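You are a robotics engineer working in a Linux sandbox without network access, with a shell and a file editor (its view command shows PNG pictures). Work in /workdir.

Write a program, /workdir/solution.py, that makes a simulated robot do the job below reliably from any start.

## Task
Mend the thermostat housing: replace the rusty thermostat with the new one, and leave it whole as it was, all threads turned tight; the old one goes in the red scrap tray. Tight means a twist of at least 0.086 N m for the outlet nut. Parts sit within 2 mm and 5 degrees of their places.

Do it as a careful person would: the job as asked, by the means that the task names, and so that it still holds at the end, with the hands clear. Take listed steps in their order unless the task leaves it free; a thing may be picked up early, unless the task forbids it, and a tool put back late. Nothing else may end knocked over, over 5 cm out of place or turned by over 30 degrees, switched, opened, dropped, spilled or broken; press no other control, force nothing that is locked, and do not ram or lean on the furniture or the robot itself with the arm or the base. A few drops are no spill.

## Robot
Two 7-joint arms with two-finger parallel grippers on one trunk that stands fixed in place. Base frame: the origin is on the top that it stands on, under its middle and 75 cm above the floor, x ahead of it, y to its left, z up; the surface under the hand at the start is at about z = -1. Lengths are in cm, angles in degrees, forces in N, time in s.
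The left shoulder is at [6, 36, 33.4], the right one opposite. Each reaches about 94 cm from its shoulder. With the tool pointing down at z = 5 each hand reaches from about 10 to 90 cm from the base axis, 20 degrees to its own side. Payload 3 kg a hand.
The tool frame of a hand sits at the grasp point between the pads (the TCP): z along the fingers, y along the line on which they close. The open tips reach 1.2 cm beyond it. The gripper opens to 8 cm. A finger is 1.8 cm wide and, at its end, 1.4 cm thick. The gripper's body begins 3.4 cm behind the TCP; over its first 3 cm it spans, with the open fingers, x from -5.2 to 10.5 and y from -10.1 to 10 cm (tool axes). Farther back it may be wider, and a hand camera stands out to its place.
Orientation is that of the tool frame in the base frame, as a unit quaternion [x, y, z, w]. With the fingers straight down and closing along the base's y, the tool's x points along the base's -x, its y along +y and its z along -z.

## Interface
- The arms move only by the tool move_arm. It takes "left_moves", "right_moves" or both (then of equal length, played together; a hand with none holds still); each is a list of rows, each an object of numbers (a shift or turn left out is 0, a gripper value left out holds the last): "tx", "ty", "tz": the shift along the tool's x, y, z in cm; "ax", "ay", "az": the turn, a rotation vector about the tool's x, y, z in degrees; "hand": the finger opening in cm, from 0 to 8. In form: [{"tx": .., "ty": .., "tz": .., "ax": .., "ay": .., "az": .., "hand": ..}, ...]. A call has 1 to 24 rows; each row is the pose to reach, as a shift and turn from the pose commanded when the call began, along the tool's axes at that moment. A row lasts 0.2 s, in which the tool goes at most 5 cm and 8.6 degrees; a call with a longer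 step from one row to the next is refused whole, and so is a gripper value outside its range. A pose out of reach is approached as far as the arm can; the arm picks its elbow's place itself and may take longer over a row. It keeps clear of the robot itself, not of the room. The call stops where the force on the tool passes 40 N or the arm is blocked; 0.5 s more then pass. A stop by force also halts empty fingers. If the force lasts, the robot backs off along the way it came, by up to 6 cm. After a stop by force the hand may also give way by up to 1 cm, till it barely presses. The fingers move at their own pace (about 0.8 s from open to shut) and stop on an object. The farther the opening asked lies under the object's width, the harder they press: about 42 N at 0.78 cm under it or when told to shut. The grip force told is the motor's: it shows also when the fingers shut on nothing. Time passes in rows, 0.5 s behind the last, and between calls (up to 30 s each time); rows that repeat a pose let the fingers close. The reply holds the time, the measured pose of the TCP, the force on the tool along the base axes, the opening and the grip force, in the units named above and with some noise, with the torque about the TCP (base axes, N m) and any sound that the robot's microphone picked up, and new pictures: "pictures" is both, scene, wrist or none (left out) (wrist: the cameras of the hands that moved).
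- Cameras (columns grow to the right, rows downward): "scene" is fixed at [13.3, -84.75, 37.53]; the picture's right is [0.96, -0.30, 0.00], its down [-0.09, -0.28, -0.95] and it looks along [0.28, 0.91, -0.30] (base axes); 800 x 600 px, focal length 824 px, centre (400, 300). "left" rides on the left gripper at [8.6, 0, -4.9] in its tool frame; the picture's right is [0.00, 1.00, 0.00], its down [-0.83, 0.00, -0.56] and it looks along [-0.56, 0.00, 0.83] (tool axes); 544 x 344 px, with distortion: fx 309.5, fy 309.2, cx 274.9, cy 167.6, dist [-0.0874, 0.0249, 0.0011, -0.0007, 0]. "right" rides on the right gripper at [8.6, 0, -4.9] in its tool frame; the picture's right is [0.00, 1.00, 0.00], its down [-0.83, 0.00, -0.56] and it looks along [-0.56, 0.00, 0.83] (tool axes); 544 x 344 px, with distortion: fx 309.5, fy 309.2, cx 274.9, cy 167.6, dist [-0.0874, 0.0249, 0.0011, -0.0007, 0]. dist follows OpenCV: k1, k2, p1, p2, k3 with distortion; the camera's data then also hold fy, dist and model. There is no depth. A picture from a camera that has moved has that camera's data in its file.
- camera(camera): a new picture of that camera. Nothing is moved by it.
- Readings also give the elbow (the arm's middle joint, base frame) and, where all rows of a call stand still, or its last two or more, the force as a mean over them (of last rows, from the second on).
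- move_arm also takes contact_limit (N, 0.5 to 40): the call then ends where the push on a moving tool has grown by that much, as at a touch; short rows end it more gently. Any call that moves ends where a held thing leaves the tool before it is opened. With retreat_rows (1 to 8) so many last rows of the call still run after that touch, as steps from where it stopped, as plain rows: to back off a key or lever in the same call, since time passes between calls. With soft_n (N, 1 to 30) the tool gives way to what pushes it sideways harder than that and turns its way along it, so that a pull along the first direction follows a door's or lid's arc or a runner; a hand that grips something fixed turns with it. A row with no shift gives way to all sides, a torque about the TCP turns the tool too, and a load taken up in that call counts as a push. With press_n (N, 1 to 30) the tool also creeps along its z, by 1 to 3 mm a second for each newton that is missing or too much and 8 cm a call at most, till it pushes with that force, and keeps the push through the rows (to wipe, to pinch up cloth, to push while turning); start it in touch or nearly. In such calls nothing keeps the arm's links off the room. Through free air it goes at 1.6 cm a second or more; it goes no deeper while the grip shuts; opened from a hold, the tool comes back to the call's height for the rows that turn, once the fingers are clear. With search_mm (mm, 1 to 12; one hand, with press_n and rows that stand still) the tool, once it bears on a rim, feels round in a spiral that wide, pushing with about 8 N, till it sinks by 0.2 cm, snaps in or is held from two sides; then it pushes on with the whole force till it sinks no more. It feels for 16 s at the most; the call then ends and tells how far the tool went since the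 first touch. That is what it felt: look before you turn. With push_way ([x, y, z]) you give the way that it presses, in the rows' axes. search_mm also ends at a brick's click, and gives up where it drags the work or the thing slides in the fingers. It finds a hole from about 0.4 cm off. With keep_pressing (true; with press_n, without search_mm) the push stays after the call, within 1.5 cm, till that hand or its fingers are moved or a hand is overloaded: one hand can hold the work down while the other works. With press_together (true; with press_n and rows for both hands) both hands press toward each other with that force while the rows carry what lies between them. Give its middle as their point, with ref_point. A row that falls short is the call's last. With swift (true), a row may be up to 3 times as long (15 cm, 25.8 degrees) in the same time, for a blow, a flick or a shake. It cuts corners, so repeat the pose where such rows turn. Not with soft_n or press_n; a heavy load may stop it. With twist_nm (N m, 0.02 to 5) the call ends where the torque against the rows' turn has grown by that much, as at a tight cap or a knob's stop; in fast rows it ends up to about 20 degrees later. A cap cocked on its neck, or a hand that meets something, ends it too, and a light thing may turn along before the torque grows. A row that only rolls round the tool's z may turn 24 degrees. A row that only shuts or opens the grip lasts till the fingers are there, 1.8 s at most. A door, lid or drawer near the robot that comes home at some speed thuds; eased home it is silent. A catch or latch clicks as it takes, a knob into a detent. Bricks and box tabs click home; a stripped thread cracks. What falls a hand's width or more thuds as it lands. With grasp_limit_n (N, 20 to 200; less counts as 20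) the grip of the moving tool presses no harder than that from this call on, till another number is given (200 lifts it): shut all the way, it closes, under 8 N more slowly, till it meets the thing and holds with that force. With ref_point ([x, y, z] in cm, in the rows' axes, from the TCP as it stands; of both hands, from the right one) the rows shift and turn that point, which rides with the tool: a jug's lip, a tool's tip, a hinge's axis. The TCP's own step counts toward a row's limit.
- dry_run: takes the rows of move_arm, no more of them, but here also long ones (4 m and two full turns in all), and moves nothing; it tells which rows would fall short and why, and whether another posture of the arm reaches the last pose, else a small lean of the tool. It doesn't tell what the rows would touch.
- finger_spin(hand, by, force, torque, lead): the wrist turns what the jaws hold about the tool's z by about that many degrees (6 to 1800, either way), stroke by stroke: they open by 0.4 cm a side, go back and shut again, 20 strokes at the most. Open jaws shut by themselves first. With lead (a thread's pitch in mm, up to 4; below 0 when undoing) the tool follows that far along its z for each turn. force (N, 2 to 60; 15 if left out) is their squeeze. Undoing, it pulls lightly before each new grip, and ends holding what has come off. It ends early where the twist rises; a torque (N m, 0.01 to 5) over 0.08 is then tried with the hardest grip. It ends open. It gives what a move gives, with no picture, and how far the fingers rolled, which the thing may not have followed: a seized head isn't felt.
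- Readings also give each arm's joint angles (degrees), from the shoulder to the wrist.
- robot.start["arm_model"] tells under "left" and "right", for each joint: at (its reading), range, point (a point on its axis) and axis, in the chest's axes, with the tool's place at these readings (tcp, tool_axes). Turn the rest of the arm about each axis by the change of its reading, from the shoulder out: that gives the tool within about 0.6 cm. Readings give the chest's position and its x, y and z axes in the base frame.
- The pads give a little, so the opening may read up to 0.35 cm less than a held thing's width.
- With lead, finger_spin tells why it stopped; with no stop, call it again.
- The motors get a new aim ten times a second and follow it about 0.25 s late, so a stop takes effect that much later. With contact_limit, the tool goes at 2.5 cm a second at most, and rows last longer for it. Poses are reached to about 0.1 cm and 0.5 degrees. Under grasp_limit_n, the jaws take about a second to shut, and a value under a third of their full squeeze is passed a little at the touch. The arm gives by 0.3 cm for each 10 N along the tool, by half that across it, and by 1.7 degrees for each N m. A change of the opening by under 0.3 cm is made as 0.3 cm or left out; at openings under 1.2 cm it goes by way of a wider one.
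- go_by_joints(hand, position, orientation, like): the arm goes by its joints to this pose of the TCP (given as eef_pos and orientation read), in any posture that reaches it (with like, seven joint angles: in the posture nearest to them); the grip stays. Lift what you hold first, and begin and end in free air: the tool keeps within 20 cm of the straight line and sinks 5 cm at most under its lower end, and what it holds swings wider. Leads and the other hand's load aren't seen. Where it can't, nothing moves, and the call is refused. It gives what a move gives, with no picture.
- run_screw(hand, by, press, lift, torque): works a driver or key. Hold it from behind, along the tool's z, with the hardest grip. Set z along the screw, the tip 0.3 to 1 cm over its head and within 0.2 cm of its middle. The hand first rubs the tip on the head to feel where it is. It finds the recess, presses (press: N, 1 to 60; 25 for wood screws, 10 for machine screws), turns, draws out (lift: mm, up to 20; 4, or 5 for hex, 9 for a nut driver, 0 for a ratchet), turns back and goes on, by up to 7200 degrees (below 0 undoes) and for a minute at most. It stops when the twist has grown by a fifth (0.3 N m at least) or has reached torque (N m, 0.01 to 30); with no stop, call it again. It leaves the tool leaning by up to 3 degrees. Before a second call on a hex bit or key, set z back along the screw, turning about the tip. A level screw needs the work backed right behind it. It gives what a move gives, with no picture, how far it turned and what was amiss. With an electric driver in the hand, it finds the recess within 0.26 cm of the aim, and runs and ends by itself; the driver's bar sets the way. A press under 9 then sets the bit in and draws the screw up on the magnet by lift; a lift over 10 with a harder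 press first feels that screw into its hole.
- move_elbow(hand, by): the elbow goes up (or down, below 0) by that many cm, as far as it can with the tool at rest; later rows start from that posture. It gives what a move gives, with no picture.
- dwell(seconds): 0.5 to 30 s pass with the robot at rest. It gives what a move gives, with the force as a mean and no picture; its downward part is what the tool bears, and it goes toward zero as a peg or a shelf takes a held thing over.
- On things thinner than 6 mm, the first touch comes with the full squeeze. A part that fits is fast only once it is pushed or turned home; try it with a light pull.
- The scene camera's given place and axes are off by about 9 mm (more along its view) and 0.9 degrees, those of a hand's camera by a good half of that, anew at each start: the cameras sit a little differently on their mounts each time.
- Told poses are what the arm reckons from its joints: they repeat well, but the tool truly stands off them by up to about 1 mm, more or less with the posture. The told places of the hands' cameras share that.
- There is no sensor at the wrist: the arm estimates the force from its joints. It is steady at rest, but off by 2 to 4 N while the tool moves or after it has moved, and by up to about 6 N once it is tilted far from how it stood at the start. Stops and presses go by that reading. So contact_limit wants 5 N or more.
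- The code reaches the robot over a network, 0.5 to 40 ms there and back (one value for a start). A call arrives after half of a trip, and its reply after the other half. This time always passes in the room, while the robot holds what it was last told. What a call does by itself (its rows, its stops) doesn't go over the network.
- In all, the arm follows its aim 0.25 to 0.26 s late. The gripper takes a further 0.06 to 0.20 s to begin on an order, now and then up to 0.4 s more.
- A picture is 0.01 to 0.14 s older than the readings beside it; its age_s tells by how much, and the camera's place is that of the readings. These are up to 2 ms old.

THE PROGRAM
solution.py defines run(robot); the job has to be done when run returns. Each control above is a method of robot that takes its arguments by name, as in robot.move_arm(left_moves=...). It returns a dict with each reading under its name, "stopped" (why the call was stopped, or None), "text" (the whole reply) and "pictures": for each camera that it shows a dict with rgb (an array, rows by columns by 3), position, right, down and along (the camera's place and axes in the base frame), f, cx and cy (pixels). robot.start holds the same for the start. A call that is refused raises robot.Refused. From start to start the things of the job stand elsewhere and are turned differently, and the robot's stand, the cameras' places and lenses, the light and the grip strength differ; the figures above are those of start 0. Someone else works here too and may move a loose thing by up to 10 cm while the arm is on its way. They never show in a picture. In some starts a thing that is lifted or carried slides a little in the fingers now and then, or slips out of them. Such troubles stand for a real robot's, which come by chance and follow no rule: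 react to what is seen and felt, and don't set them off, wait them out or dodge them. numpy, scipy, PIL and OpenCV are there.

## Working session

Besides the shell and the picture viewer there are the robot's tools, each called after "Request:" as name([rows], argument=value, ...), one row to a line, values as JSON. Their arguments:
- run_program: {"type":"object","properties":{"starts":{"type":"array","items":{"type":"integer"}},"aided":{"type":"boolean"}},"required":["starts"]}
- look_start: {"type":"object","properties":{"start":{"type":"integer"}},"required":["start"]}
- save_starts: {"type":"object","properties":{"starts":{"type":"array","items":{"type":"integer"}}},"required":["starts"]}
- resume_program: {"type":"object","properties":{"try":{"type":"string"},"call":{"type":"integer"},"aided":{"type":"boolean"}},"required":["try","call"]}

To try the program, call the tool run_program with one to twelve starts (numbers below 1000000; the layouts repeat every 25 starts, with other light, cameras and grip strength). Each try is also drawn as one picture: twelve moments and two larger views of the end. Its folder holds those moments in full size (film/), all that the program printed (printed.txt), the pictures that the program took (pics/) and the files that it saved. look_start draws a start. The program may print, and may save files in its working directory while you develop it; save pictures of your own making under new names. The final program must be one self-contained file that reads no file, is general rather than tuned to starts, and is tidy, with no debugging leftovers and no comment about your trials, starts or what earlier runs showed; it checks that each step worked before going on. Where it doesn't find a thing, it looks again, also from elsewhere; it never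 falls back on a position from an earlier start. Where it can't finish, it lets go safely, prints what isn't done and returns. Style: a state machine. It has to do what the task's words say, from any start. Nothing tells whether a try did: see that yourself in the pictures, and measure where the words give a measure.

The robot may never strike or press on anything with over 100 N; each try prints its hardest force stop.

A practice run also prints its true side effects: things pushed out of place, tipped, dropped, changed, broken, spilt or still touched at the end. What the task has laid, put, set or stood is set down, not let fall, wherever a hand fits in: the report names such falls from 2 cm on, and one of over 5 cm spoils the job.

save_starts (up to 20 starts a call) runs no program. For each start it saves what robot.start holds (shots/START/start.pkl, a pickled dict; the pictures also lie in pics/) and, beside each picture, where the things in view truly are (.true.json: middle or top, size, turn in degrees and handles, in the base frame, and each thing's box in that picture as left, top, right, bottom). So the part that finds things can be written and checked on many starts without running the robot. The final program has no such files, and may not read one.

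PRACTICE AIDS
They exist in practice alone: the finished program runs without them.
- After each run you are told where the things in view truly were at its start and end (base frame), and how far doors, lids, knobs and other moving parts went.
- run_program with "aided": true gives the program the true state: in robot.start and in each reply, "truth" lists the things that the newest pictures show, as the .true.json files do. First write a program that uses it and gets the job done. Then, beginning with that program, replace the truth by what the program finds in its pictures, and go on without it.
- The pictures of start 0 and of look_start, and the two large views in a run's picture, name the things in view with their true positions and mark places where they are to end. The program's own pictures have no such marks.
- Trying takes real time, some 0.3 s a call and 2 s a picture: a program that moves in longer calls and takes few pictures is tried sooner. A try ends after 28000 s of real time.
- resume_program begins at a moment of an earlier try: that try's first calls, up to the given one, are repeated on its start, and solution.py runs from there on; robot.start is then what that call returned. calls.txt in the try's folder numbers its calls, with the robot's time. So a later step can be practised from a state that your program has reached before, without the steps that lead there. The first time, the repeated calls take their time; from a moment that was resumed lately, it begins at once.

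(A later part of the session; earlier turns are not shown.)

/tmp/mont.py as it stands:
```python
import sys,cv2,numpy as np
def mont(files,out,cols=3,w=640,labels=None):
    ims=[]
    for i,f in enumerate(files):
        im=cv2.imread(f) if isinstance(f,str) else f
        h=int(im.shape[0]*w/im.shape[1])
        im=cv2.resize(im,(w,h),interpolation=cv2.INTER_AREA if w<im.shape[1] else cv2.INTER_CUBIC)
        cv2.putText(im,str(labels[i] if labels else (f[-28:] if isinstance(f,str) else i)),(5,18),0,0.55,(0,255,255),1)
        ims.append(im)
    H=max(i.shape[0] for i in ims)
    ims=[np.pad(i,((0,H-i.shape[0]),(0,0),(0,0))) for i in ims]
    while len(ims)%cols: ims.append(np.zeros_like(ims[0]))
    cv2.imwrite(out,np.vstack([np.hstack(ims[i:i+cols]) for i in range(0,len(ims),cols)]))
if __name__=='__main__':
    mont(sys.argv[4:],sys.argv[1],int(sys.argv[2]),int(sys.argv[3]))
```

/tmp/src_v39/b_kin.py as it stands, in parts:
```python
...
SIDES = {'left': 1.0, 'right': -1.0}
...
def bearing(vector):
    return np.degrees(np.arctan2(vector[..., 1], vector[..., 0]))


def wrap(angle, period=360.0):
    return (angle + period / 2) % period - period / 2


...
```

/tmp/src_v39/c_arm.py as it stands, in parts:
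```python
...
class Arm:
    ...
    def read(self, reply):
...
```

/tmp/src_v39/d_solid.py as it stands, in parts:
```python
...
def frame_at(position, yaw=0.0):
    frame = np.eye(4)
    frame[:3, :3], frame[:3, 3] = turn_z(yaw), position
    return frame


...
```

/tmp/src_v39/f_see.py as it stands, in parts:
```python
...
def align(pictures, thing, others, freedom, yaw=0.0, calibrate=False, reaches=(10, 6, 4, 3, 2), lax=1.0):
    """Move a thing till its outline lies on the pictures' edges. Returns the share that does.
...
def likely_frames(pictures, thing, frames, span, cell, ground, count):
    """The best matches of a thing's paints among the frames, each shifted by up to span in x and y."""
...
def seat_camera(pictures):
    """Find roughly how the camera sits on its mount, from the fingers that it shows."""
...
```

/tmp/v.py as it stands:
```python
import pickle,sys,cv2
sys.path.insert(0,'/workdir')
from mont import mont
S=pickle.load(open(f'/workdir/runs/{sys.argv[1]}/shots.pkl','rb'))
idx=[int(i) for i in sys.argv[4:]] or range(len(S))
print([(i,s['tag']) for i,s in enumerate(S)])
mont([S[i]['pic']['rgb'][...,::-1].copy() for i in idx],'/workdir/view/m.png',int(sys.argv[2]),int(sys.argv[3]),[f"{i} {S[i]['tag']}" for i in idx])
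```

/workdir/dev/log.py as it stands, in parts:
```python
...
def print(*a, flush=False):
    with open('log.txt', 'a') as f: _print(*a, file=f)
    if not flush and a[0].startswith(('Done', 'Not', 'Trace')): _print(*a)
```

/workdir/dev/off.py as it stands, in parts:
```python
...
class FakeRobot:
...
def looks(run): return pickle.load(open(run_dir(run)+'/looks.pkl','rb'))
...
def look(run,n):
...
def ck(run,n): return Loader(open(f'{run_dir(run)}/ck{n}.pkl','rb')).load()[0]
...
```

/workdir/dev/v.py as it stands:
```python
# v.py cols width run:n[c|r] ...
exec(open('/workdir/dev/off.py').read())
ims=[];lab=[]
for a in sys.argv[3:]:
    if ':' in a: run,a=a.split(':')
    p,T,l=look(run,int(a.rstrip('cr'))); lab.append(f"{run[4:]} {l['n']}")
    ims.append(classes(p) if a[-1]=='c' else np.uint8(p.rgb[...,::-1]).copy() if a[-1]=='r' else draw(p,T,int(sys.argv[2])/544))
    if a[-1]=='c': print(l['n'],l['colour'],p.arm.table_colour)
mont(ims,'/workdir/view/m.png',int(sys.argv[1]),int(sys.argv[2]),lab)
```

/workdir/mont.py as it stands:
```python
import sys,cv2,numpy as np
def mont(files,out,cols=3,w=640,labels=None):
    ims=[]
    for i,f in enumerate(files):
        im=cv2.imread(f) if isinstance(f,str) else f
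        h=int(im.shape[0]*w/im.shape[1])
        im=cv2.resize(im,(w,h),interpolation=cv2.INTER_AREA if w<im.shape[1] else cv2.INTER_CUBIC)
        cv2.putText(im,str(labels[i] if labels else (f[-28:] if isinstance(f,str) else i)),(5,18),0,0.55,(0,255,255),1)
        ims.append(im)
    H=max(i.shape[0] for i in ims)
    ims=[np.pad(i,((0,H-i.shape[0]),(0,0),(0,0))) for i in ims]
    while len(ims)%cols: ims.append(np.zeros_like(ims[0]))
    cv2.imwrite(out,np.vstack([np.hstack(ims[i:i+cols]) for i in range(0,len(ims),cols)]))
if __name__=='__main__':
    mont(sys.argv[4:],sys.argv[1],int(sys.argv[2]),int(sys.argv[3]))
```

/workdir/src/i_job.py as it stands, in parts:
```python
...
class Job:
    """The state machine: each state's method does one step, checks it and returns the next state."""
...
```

View /workdir/runs/042_start415/film.png

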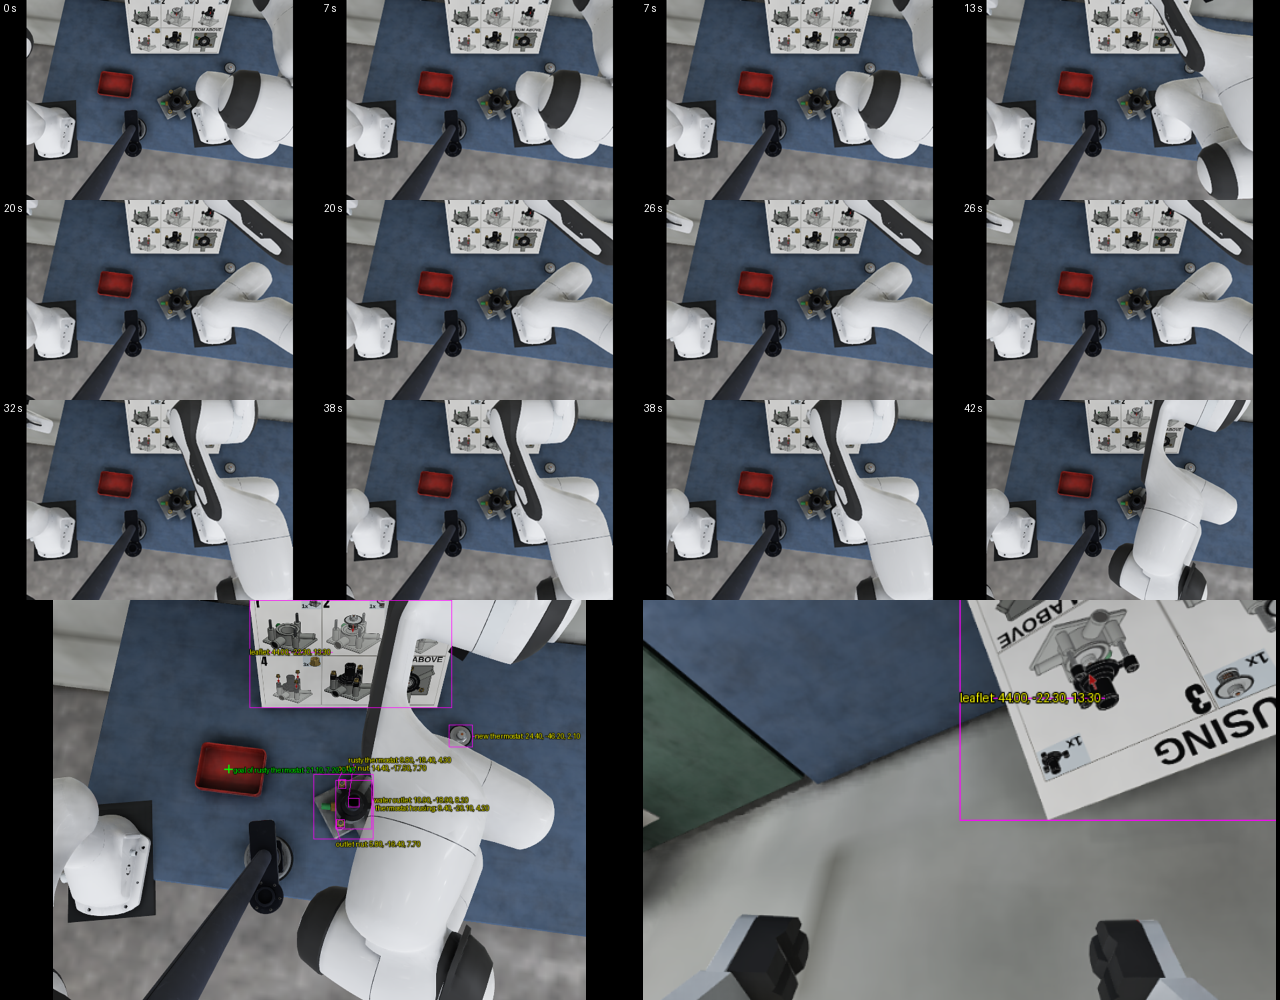

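```bash
cd /workdir; for d in runs/03[5-9]_* runs/04[0-2]_*; do [ -f $d/log.txt ] && echo "${d##*/} $(awk '$1<40 && $3=="spot"{ if($4=="housing"||$4=="leaflet") printf "%s %s | ", substr($4,1,4),$5; else printf "%s %s | ", substr($5,1,4), $6}' $d/log.txt)"; done | awk 'NF>2'; export OMP_NUM_THREADS=1 OPENBLAS_NUM_THREADS=1; python dev/v.py 3 520 042_start415:3r 5r 7r 10r 12r 14r 3c 5c 7c 10c 12c 14c
```

```text
037_start204 hous 0.43 | tray 0.61 | leaf 0.43 | ther 0.62 | 
037_start205 hous 0.42 | tray 0.68 | leaf 0.5 | ther 0.44 | 
037_start209 hous 0.28 | tray 0.38 | leaf 0.3 | ther 0.62 | 
037_start215 hous 0.32 | tray 0.58 | leaf 0.34 | ther 0.48 | 
038_start205 hous 0.42 | tray 0.72 | leaf 0.51 | ther 0.42 | 
038_start209 hous 0.3 | tray 0.36 | leaf 0.3 | ther 0.54 | 
038_start210 hous 0.45 | tray 0.51 | leaf 0.39 | ther 0.47 | 
038_start211 hous 0.31 | tray 0.44 | leaf 0.39 | ther 0.4 | 
038_start215 hous 0.32 | tray 0.54 | leaf 0.37 | ther 0.46 | 
038_start300 hous 0.31 | tray 0.49 | leaf 0.41 | ther 0.58 | 
038_start301 hous 0.31 | tray 0.59 | leaf 0.27 | ther 0.44 | 
038_start302 hous 0.33 | tray 0.47 | leaf 0.3 | ther 0.54 | 
038_start303 hous 0.39 | tray 0.64 | leaf 0.46 | ther 0.49 | 
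038_start306 hous 0.35 | tray 0.6 | leaf 0.39 | ther 0.55 | 
038_start308 hous 0.24 | tray 0.44 | leaf 0.23 | ther 0.44 | 
038_start319 hous 0.31 | tray 0.55 | leaf 0.36 | ther 0.51 | 
039_start400 hous 0.35 | tray 0.68 | leaf 0.39 | ther 0.5 | 
039_start401 hous 0.37 | tray 0.55 | leaf 0.33 | ther 0.6 | 
039_start402 hous 0.42 | tray 0.59 | leaf 0.36 | ther 0.6 | 
039_start403 hous 0.32 | tray 0.58 | leaf 0.44 | ther 0.54 | 
039_start404 hous 0.48 | tray 0.71 | leaf 0.44 | ther 0.6 | 
039_start405 hous 0.28 | tray 0.61 | leaf 0.34 | ther 0.41 | 
039_start406 hous 0.41 | tray 0.72 | leaf 0.39 | ther 0.6 | 
039_start408 hous 0.36 | tray 0.48 | leaf 0.26 | ther 0.47 | 
039_start412 hous 0.45 | tray 0.57 | leaf 0.38 | ther 0.52 | 
039_start413 hous 0.42 | tray 0.69 | leaf 0.34 | ther 0.51 | 
039_start421 hous 0.39 | tray 0.49 | leaf 0.32 | ther 0.45 | 
039_start423 hous 0.48 | tray 0.7 | leaf 0.45 | ther 0.46 | 
042_start407 hous 0.03 | tray 0.0 | leaf 0.06 | ther 0.09 | hous 0.05 | tray 0.0 | leaf 0.05 | ther 0.09 | hous 0.06 | tray 0.0 | leaf 0.04 | ther 0.06 | 
042_start409 hous 0.4 | tray 0.62 | leaf 0.39 | ther 0.42 | 
042_start410 hous 0.35 | tray 0.49 | leaf 0.45 | ther 0.59 | 
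042_start411 hous 0.36 | tray 0.43 | leaf 0.29 | ther 0.51 | 
042_start414 hous 0.38 | tray 0.45 | leaf 0.4 | ther 0.55 | 
042_start415 hous 0.24 | tray 0.46 | leaf 0.15 | ther 0.47 | leaf 0.13 | leaf 0.18 | 
042_start416 hous 0.3 | tray 0.44 | leaf 0.33 | ther 0.36 | 
042_start417 hous 0.29 | tray 0.5 | leaf 0.27 | ther 0.36 | 
042_start418 hous 0.41 | tray 0.5 | leaf 0.37 | ther 0.49 | 
042_start420 hous 0.34 | tray 0.53 | leaf 0.36 | ther 0.52 | 
042_start422 hous 0.31 | tray 0.57 | leaf 0.4 | ther 0.4 | 
042_start424 hous 0.35 | tray 0.57 | leaf 0.35 | ther 0.48 | 
3 [-0.23  0.24  4.44] [-0.23  0.24  4.44]
5 [-0.23  0.24  4.49] [-0.23  0.24  4.49]
7 [-0.23  0.24  4.48] [-0.23  0.24  4.48]
10 [-0.25  0.24  4.19] [-0.25  0.24  4.19]
12 [-0.24  0.24  4.28] [-0.24  0.24  4.28]
14 [-0.24  0.24  4.34] [-0.24  0.24  4.34]
```

View /workdir/view/m.png

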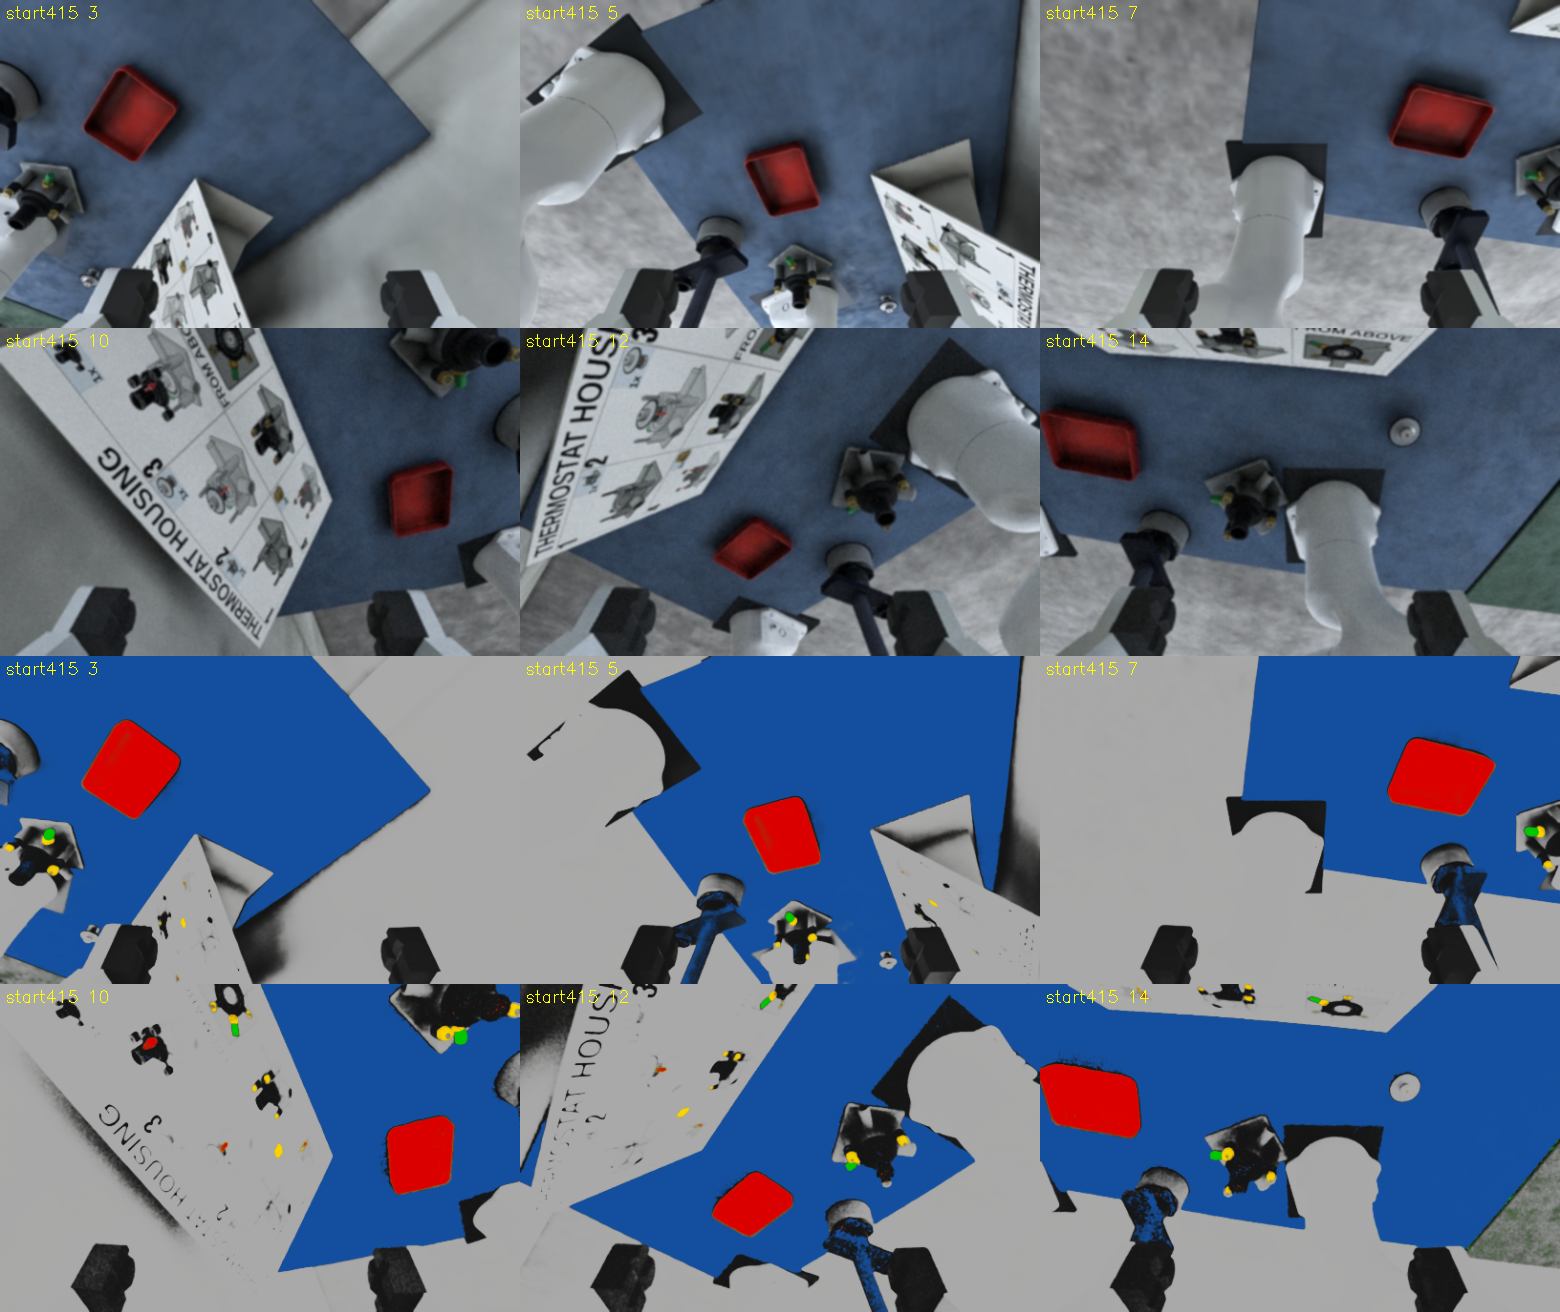

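```bash
cd /workdir; export OMP_NUM_THREADS=1 OPENBLAS_NUM_THREADS=1; cat > /tmp/sv.py <<'EOF'
exec(open('/workdir/dev/off.py').read())
def allspots(pictures, thing, frames, span, others, count, rise):
    cell, results = 0.25 * thing.radius ** 0.5, []
    for score, thing.frame in likely_frames(pictures, thing, frames, span, cell, 'table', count):
        s1 = align(pictures, thing, others, (2, 2, rise, 0, 0, 10), reaches=(10, 6, 4, 3))
        f=thing.frame
        s2 = align(pictures, thing, others, (0,)*6, reaches=(5,), lax=2.5)
        results.append((score, s1, s2, f))
    return results
for run in sys.argv[1:]:
    L=looks(run); pics=[look(run,l['n'])[0] for l in L[:6]]
    for side in SIDES:
        ps=[p for p in pics if p.arm.side==side]
        for p in ps: p.arm=ps[0].arm
        ps[0].arm.mount=np.zeros(6); seat_camera(ps)
    J=Job(FakeRobot()); found=[]; out=run[4:]
    for t in J.bench.things:
        R=allspots(pics,t,[frame_at((18,0,-0.5),y) for y in range(0,t.period,10)],(40,60),found,16,0.3)
        best=max(R,key=lambda r:r[0]*r[2]); t.frame=best[3]; found.append(t)
        F=[r for r in R if np.linalg.norm(r[3][:3,3]-t.place)>4 or (t.period>1 and abs(wrap(bearing(r[3][:,0])-t.yaw,t.period))>20)]
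        out+=f' | {t.name[:4]} sc {best[0]:.2f} {best[0]*best[1]:.2f}/{max([r[0]*r[1] for r in F]+[0]):.2f} {best[0]*best[2]:.2f}/{max([r[0]*r[2] for r in F]+[0]):.2f}'
    print(out,flush=True)
EOF
(python /tmp/sv.py 042_start415 038_start308 042_start417 039_start408 038_start301 042_start411 039_start405 038_start209 042_start416 039_start423 > /tmp/o1.txt 2>&1 &  python /tmp/sv.py 042_start407 042_start409 042_start410 042_start414 042_start418 042_start420 042_start422 042_start424 039_start400 039_start421 > /tmp/o2.txt 2>&1; wait); cat /tmp/o1.txt /tmp/o2.txt
```

```text
start415 | hous sc 0.60 0.24/0.09 0.39/0.17 | scra sc 0.88 0.46/0.17 0.74/0.29 | leaf sc 0.78 0.15/0.07 0.31/0.12 | new  sc 0.66 0.47/0.15 0.56/0.27
start308 | hous sc 0.63 0.24/0.10 0.44/0.19 | scra sc 0.81 0.45/0.21 0.63/0.31 | leaf sc 0.78 0.23/0.10 0.39/0.17 | new  sc 0.70 0.44/0.14 0.65/0.28
start417 | hous sc 0.58 0.29/0.12 0.41/0.18 | scra sc 0.86 0.50/0.21 0.74/0.28 | leaf sc 0.81 0.27/0.15 0.43/0.21 | new  sc 0.65 0.36/0.20 0.47/0.32
start408 | hous sc 0.59 0.36/0.15 0.45/0.20 | scra sc 0.82 0.48/0.28 0.72/0.33 | leaf sc 0.77 0.26/0.18 0.40/0.23 | new  sc 0.72 0.47/0.12 0.68/0.25
start301 | hous sc 0.60 0.31/0.13 0.49/0.24 | scra sc 0.79 0.59/0.26 0.79/0.37 | leaf sc 0.76 0.27/0.14 0.51/0.21 | new  sc 0.71 0.44/0.20 0.66/0.41
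start411 | hous sc 0.59 0.36/0.14 0.46/0.19 | scra sc 0.83 0.41/0.21 0.74/0.35 | leaf sc 0.78 0.29/0.10 0.38/0.16 | new  sc 0.72 0.51/0.14 0.64/0.30
start405 | hous sc 0.65 0.28/0.11 0.48/0.19 | scra sc 0.89 0.61/0.32 0.88/0.37 | leaf sc 0.83 0.34/0.20 0.54/0.29 | new  sc 0.68 0.41/0.15 0.58/0.27
start209 | hous sc 0.59 0.30/0.14 0.46/0.22 | scra sc 0.86 0.37/0.16 0.60/0.26 | leaf sc 0.75 0.30/0.06 0.46/0.11 | new  sc 0.73 0.54/0.20 0.70/0.40
start416 | hous sc 0.60 0.31/0.14 0.43/0.20 | scra sc 0.84 0.44/0.19 0.82/0.35 | leaf sc 0.76 0.33/0.21 0.41/0.23 | new  sc 0.69 0.36/0.19 0.50/0.24
start423 | hous sc 0.61 0.48/0.20 0.53/0.24 | scra sc 0.82 0.70/0.33 0.82/0.41 | leaf sc 0.59 0.45/0.12 0.47/0.21 | new  sc 0.76 0.46/0.17 0.65/0.25
start407 | hous sc 0.25 0.03/0.01 0.02/0.01 | scra sc 0.39 0.00/0.00 0.00/0.00 | leaf sc 0.47 0.06/0.07 0.09/0.08 | new  sc 0.44 0.09/0.11 0.18/0.17
start409 | hous sc 0.58 0.40/0.16 0.50/0.23 | scra sc 0.88 0.62/0.26 0.81/0.35 | leaf sc 0.75 0.39/0.23 0.46/0.25 | new  sc 0.73 0.47/0.16 0.68/0.24
start410 | hous sc 0.62 0.35/0.15 0.48/0.20 | scra sc 0.76 0.49/0.27 0.75/0.33 | leaf sc 0.77 0.45/0.11 0.53/0.12 | new  sc 0.75 0.59/0.18 0.71/0.39
start414 | hous sc 0.65 0.38/0.14 0.47/0.20 | scra sc 0.77 0.45/0.21 0.66/0.34 | leaf sc 0.74 0.40/0.17 0.49/0.18 | new  sc 0.74 0.55/0.13 0.71/0.25
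start418 | hous sc 0.62 0.41/0.18 0.49/0.22 | scra sc 0.78 0.50/0.27 0.77/0.38 | leaf sc 0.81 0.36/0.19 0.46/0.22 | new  sc 0.74 0.48/0.15 0.67/0.32
start420 | hous sc 0.61 0.34/0.14 0.49/0.23 | scra sc 0.81 0.53/0.23 0.76/0.35 | leaf sc 0.78 0.36/0.21 0.47/0.24 | new  sc 0.72 0.52/0.16 0.69/0.31
start422 | hous sc 0.58 0.31/0.12 0.46/0.19 | scra sc 0.87 0.57/0.23 0.82/0.32 | leaf sc 0.83 0.40/0.22 0.52/0.33 | new  sc 0.63 0.40/0.14 0.57/0.22
start424 | hous sc 0.57 0.35/0.14 0.50/0.24 | scra sc 0.83 0.57/0.27 0.78/0.33 | leaf sc 0.80 0.36/0.13 0.56/0.23 | new  sc 0.73 0.48/0.16 0.68/0.30
start400 | hous sc 0.55 0.35/0.15 0.47/0.22 | scra sc 0.84 0.68/0.29 0.83/0.34 | leaf sc 0.77 0.39/0.25 0.54/0.32 | new  sc 0.68 0.50/0.29 0.64/0.30
start421 | hous sc 0.62 0.39/0.14 0.51/0.20 | scra sc 0.81 0.49/0.25 0.68/0.32 | leaf sc 0.77 0.33/0.16 0.46/0.21 | new  sc 0.71 0.45/0.16 0.60/0.34
```

```bash
cd /workdir; grep -n "put_back\|make_room\|====" runs/042_start411/log.txt | head -40; n=$(grep -n "put_back ====" runs/042_start411/log.txt | head -1 | cut -d: -f1); sed -n "$((n-3)),$((n+60))p" runs/042_start411/log.txt | cut -c1-260
```

```text
1:   0      0  survey ========= cpu 0
8:  14     17  calibrate ========= cpu 3
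17:  33     47  undo_nut ========= cpu 4
51: 118    230  undo_nut ========= cpu 21
73: 177    381  undo_nut ========= cpu 24
95: 238    548  remove_outlet ========= cpu 28
108: 263    582  scrap_old ========= cpu 32
137: 314    667  fit_new ========= cpu 63
169: 370    745  fit_outlet ========= cpu 83
183: 394    774  recover ========= cpu 84
186: 396    774  recover ========= cpu 84
187: 398    776  search ========= cpu 84
193: 416    801  fit_outlet ========= cpu 85
213: 455    846  fit_nut ========= cpu 86
231: 485    877  tighten_nut ========= cpu 87
273: 624   1064  fit_nut ========= cpu 89
291: 661   1106  tighten_nut ========= cpu 90
333: 800   1293  fit_nut ========= cpu 92
351: 835   1335  tighten_nut ========= cpu 93
393: 975   1520  put_back ========= cpu 95
404: 991   1536  recover ========= cpu 97
411:1004   1547  put_back ========= cpu 98
414:1004   1547  recover ========= cpu 101
415:1006   1553  make_way ========= cpu 101
416:1006   1553  put_back ========= cpu 101
419:1006   1553  recover ========= cpu 104
420:1008   1558  make_way ========= cpu 104
421:1008   1558  put_back ========= cpu 104
424:1008   1558  recover ========= cpu 106
425:1010   1562  make_way ========= cpu 106
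426:1010   1562  put_back ========= cpu 106
429:1010   1562  recover ========= cpu 109
430:1012   1566  make_way ========= cpu 109
431:1012   1566  put_back ========= cpu 109
434:1012   1566  recover ========= cpu 112
435:1014   1571  make_way ========= cpu 112
436:1014   1571  put_back ========= cpu 112
439:1014   1571  recover ========= cpu 115
440:1016   1575  make_way ========= cpu 115
441:1016   1575  put_back ========= cpu 115
 973   1519   sees housing True 0.76 [ 24.25 -15.12  -0.15] 46.55 
 975   1520    sees housing True 0.76 [ 24.28 -15.13  -0.15] 46.55 
 975   1520   sits nut True 0.92 [ 0.   -0.    0.02] 0.0 
 975   1520  put_back ========= cpu 95
 978   1526   approach left [  24.28  -15.13   13.55 -173.45    0.  ] cost l1 r2 l0 q [ 11.  33.  60. 126. -43.  44. -74.]
 979   1526   sees housing True 0.91 [ 24.25 -15.11  -0.15] 46.48 
 981   1527   sees housing True 0.89 [ 24.29 -15.12  -0.15] 46.53 
 982   1528   settle [-0.01 -0.03  0.07] [-0.22  0.11] F [ 0.8 -0.2  0.3]
 984   1531   settle [ 0.   -0.02  0.07] [-0.22  0.11] F [ 0.1 -0.2 -0.5]
 986   1532   grasp housing 3.22 24.6 [-0.02  0.   10.07] F [ 0.2 -0.2 -0.3]
 988   1533   check_hold housing 0.88 gap 3.22 fit [-0.03 -0.01 10.01] [ 0.1  0.1 -0. ] hold [-0.02  0.   10.07]  
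 991   1536      !! move_arm stops so far: 1, the hardest at 40 N | stopped in row 4 (left hand): the force on the tool passed its limit at 40 N (the readings are from after the stop); the commanded pose is now the measured one
 991   1536    TROUBLE in approach the left arm stopped: stopped in row 4 (left hand): the force on the tool passed its limit at 40 N (the readings are from after the stop); the commanded pose is now the measured one l1
PUT_BACK: the left arm stopped: stopped in row 4 (left hand): the force on the tool passed its limit at 40 N (the readings are from after the stop); the commanded pose is now the measured one
 991   1536  recover ========= cpu 97
 993   1537   check_hold housing 0.88 gap 3.16 fit [ 0.02  0.01 11.74] [-0.1 -0.1 -0.1] hold [-0.02  0.   10.07] SLID 
 996   1541   approach left [  23.94   -8.99   13.11 -180.      0.19] cost l1 q [ -1.  27.  66. 138. -42.  38. -83.]
 997   1541   check_hold housing 0.89 gap 3.11 fit [-0.12 -0.   11.89] [ 0.3 -0.9 -5. ] hold [ 0.02  0.01 11.74] SLID 
 999   1542   check_hold housing 0.88 gap 3.11 fit [-0.16 -0.03 11.86] [ 0.1 -0.  -0. ] hold [-0.12 -0.   11.89]  
1000   1544   go [0.02 0.02 0.08] F [ 0.1 -1.2 -2. ] 3.11
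1004   1547   sees housing True 0.87 [24.02 -8.92 -0.13] 40.07 
1004   1547  put_back ========= cpu 98
1004   1547    TROUBLE in approach no hand gets there l101 r102 l0 l1 r1
PUT_BACK: no hand gets there
1004   1547  recover ========= cpu 101
1006   1553  make_way ========= cpu 101
1006   1553  put_back ========= cpu 101
1006   1553    TROUBLE in approach no hand gets there l101 r102 l0 l1 r1
PUT_BACK: no hand gets there
1006   1553  recover ========= cpu 104
1008   1558  make_way ========= cpu 104
1008   1558  put_back ========= cpu 104
1008   1558    TROUBLE in approach no hand gets there l101 r102 l0 l1 r1
PUT_BACK: no hand gets there
1008   1558  recover ========= cpu 106
1010   1562  make_way ========= cpu 106
1010   1562  put_back ========= cpu 106
1010   1562    TROUBLE in approach no hand gets there l101 r102 l0 l1 r1
PUT_BACK: no hand gets there
1010   1562  recover ========= cpu 109
1012   1566  make_way ========= cpu 109
1012   1566  put_back ========= cpu 109
1012   1566    TROUBLE in approach no hand gets there l101 r102 l0 l1 r1
PUT_BACK: no hand gets there
1012   1566  recover ========= cpu 112
1014   1571  make_way ========= cpu 112
1014   1571  put_back ========= cpu 112
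1014   1571    TROUBLE in approach no hand gets there l101 r102 l0 l1 r1
PUT_BACK: no hand gets there
1014   1571  recover ========= cpu 115
1016   1575  make_way ========= cpu 115
1016   1575  put_back ========= cpu 115
1016   1575    TROUBLE in approach no hand gets there l101 r102 l0 l1 r1
PUT_BACK: no hand gets there
1016   1575  recover ========= cpu 117
1018   1579  make_way ========= cpu 117
1018   1579  put_back ========= cpu 117
1018   1579    TROUBLE in approach no hand gets there l101 r102 l0 l1 r1
PUT_BACK: no hand gets there
1018   1579  recover ========= cpu 120
1018   1579  give_up ========= cpu 120
Not done: putting the housing back
1023   1594  END
```

```bash
cd /workdir; export OMP_NUM_THREADS=1 OPENBLAS_NUM_THREADS=1; sed -n 1,50p runs/042_start411/log.txt | cut -c1-200; grep -n "^99[0-9]\|^98[89]" runs/042_start411/calls.txt | cut -c1-700; python dev/v.py 3 520 042_start411:979 988 993 997 1004 3 5 10 12 ; python - <<'EOF'
exec(open('/workdir/dev/off.py').read())
J=ck('042_start411',975); b=J.bench
print([(t.name,t.place,t.yaw) for t in b.things], b.homes, b.wall)
J=ck('042_start411',991); b=J.bench; print(b.arm.pose,b.barred,b.arm.joints)
EOF
```

```text
   0      0  survey ========= cpu 0
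   7      9   seat_camera left [ 0.2   0.5  -1.65]
  14     17   seat_camera right [ 0.4  -0.6   0.15]
  14     17   spot housing 0.36 [ 22.23 -17.81  -0.78] 48.32 0.0 
  14     17   spot scrap tray 0.43 [21.25 19.93 -0.77] 89.08 0.0 
  14     17   spot leaflet 0.29 [35.55 -5.09 -0.17] 0.01 0.0 
  14     17   spot new thermostat 0.51 [  6.9  -11.15  -0.96] 0.57 0.0 
  14     17  calibrate ========= cpu 3
  14     17   take_up left
  21     37    approach left [ 19.56 -14.63  13.22 -50.     0.  ] cost l0 q [ 63.  15.  11. 133.  -5.  33.  29.]
  23     38    sees housing True 0.91 [ 22.21 -18.01  -0.78] 48.17 
  26     42    approach left [  24.9   -14.63   13.22 -130.      0.  ] cost l1 q [ 49.  18.  20. 129. -11.  34. -53.]
  28     43    sees housing True 0.75 [ 22.27 -17.8   -0.78] 48.23 
  31     47    approach left [  25.82  -19.88   13.22 -210.      0.  ] cost l1 q [  38.   28.   33.  117.  -23.   41. -124.]
  33     47    sees housing True 0.87 [ 22.42 -17.89  -0.78] 48.32 
  33     47   calibrate 0.8 [ 0.03  0.54 -1.64] [-0.03  0.82 -0.09] [ 22.33 -17.96  -0.15] 
  33     47  undo_nut ========= cpu 4
  36     64   approach left [  22.33  -17.96   13.55 -131.56    0.  ] cost l3 r130 l2 r2 l1 r2 l1 q [ 53.  21.  20. 124. -12.  37. -50.]
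  37     64   sees housing True 0.83 [ 22.32 -17.93  -0.15] 48.43 
  39     65   sees housing True 0.82 [ 22.31 -17.95  -0.15] 48.45 
  42     67   settle [ 0.04 -0.03  0.03] [-0.14  0.2 ] F [0.4 0.7 1.3]
  45     71   settle [-0.04  0.02 -0.01] [-0.14  0.2 ] F [ 0.1 -0.6  0.1]
  47     73   grasp housing 3.25 23.9 [-0.   -0.    9.97] F [ 0.1 -1.   0.3]
  49     74   check_hold housing 0.8 gap 3.25 fit [-0.02  0.01  9.93] [-0.2  0.1  0.1] hold [-0.   -0.    9.97]  
  52     76   approach left [  23.97  -15.04   11.35 -131.71    0.3 ] cost l1 q [ 50.  21.  20. 129. -13.  33. -52.]
  53     76   check_hold housing 0.8 gap 3.25 fit [-0.03  0.03  9.97] [-0.2  0.   0. ] hold [-0.   -0.    9.97]  
  55     77   check_hold housing 0.81 gap 3.25 fit [0.   0.02 9.97] [-0.2  0.1  0.1] hold [-0.   -0.    9.97]  
  56     80   go [ 0.03 -0.06  0.15] F [ 2.   0.1 -7.3] 3.25
  60     82   sees housing True 0.82 [ 24.04 -15.07  -0.15] 48.44 
  63     85   approach left [  27.36  -11.33   13.55 -131.56    0.  ] cost l1 q [ 44.  15.  21. 134. -10.  33. -59.]
  64     85   sees housing True 0.76 [ 24.05 -15.06  -0.15] 48.41 
  66     87   sees housing True 0.91 [ 24.04 -15.07  -0.15] 48.4 
  67     88   settle [0.01 0.   0.04] [-0.09  0.2 ] F [ 0.  -1.3  0.9]
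  69     90   settle [-0.    0.05 -0.01] [-0.09  0.2 ] F [ 0.9 -1.4  0.6]
  73     95    go [0.02 0.02 0.45] F [-0.6  2.  10.2] 1.23
  77     98    go [ 0.03 -0.05  0.04] F [ 0.9 -1.1  0.9] 1.82
  78     99   wrench_nut 30 None 23/17 23/9 23/19  hyaw []
  83    125   sees housing True 0.9 [ 24.11 -15.05  -0.15] 48.6 
  88    152   sees housing True 0.9 [ 24.11 -15.04  -0.15] 48.47 
  93    180   sees housing True 0.93 [ 24.13 -15.05  -0.15] 48.68 
  98    206   sees housing True 0.93 [ 24.13 -15.05  -0.15] 48.64 
 102    212   go [ 0.02 -0.01  0.  ] F [0.6 1.3 1.4] 1.26
 103    213   go [ 0.06 -0.01  0.  ] F [0.7 0.8 2.6] 1.26
 105    213   grasp nut 1.26 24.3 [ 0.04 -0.    1.54] F [1.  0.9 2.6]
 107    214   check_hold nut 0.93 gap 1.26 fit [ 0.04 -0.    1.56] [ 0.  0. -0.] hold [ 0.04 -0.    1.54]  
 110    219   approach left [  24.98   -1.03   13.59 -120.     -0.05] cost l13 l27 q [ 44.   0.  19. 153.  -1.  27. -56.]
 111    219   check_hold nut 0.95 gap 1.26 fit [ 0.04 -0.    1.54] [0. 0. 0.] hold [ 0.04 -0.    1.54]  
 113    225   check_hold nut 1.0 gap 1.26 fit [ 0.04 -0.    1.59] [-0. -0.  0.] hold [ 0.04 -0.    1.54]  
 114    227   go [-0.    0.01  0.16] F [0.5 0.3 4.8] 1.26
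 118    230   sees nut True 1.0 [25.02 -0.98 -0.14] -120.1 
988:988 1533.2 s camera
989:989 1533.4 s dry_run
990:990 1534.1 s move_arm
991:991 1535.5 s move_arm
992:992 1536.7 s move_arm
993:993 1536.7 s camera
994:994 1537.2 s dry_run
995:995 1538.1 s move_arm
996:996 1541.0 s move_arm
997:997 1541.0 s camera
998:998 1542.0 s move_arm
999:999 1542.1 s camera
[('scrap tray', array([21.29, 19.52, -0.15]), np.float64(87.16157729619334)), ('leaflet', array([35.55, -5.09, -0.15]), np.float64(0.005794416770495708)), ('housing', array([ 24.28, -15.13,  -0.15]), np.float64(46.54838819390059))] {<__main__.Thing object at 0x7f986b058440>: array([[  0.66,  -0.75,   0.  ,  22.3 ],
       [  0.75,   0.66,   0.  , -17.9 ],
       [  0.  ,   0.  ,   1.  ,  -0.15],
       [  0.  ,   0.  ,   0.  ,   1.  ]])} [  1.    -0.05 -63.27]
[  22.85  -17.27   11.64 -171.86    0.13] [array([ 22.3 , -17.9 ,  11.44])] [ 17.6  36.7  55.2 122.5 -44.9  44.3 -69.6]
```

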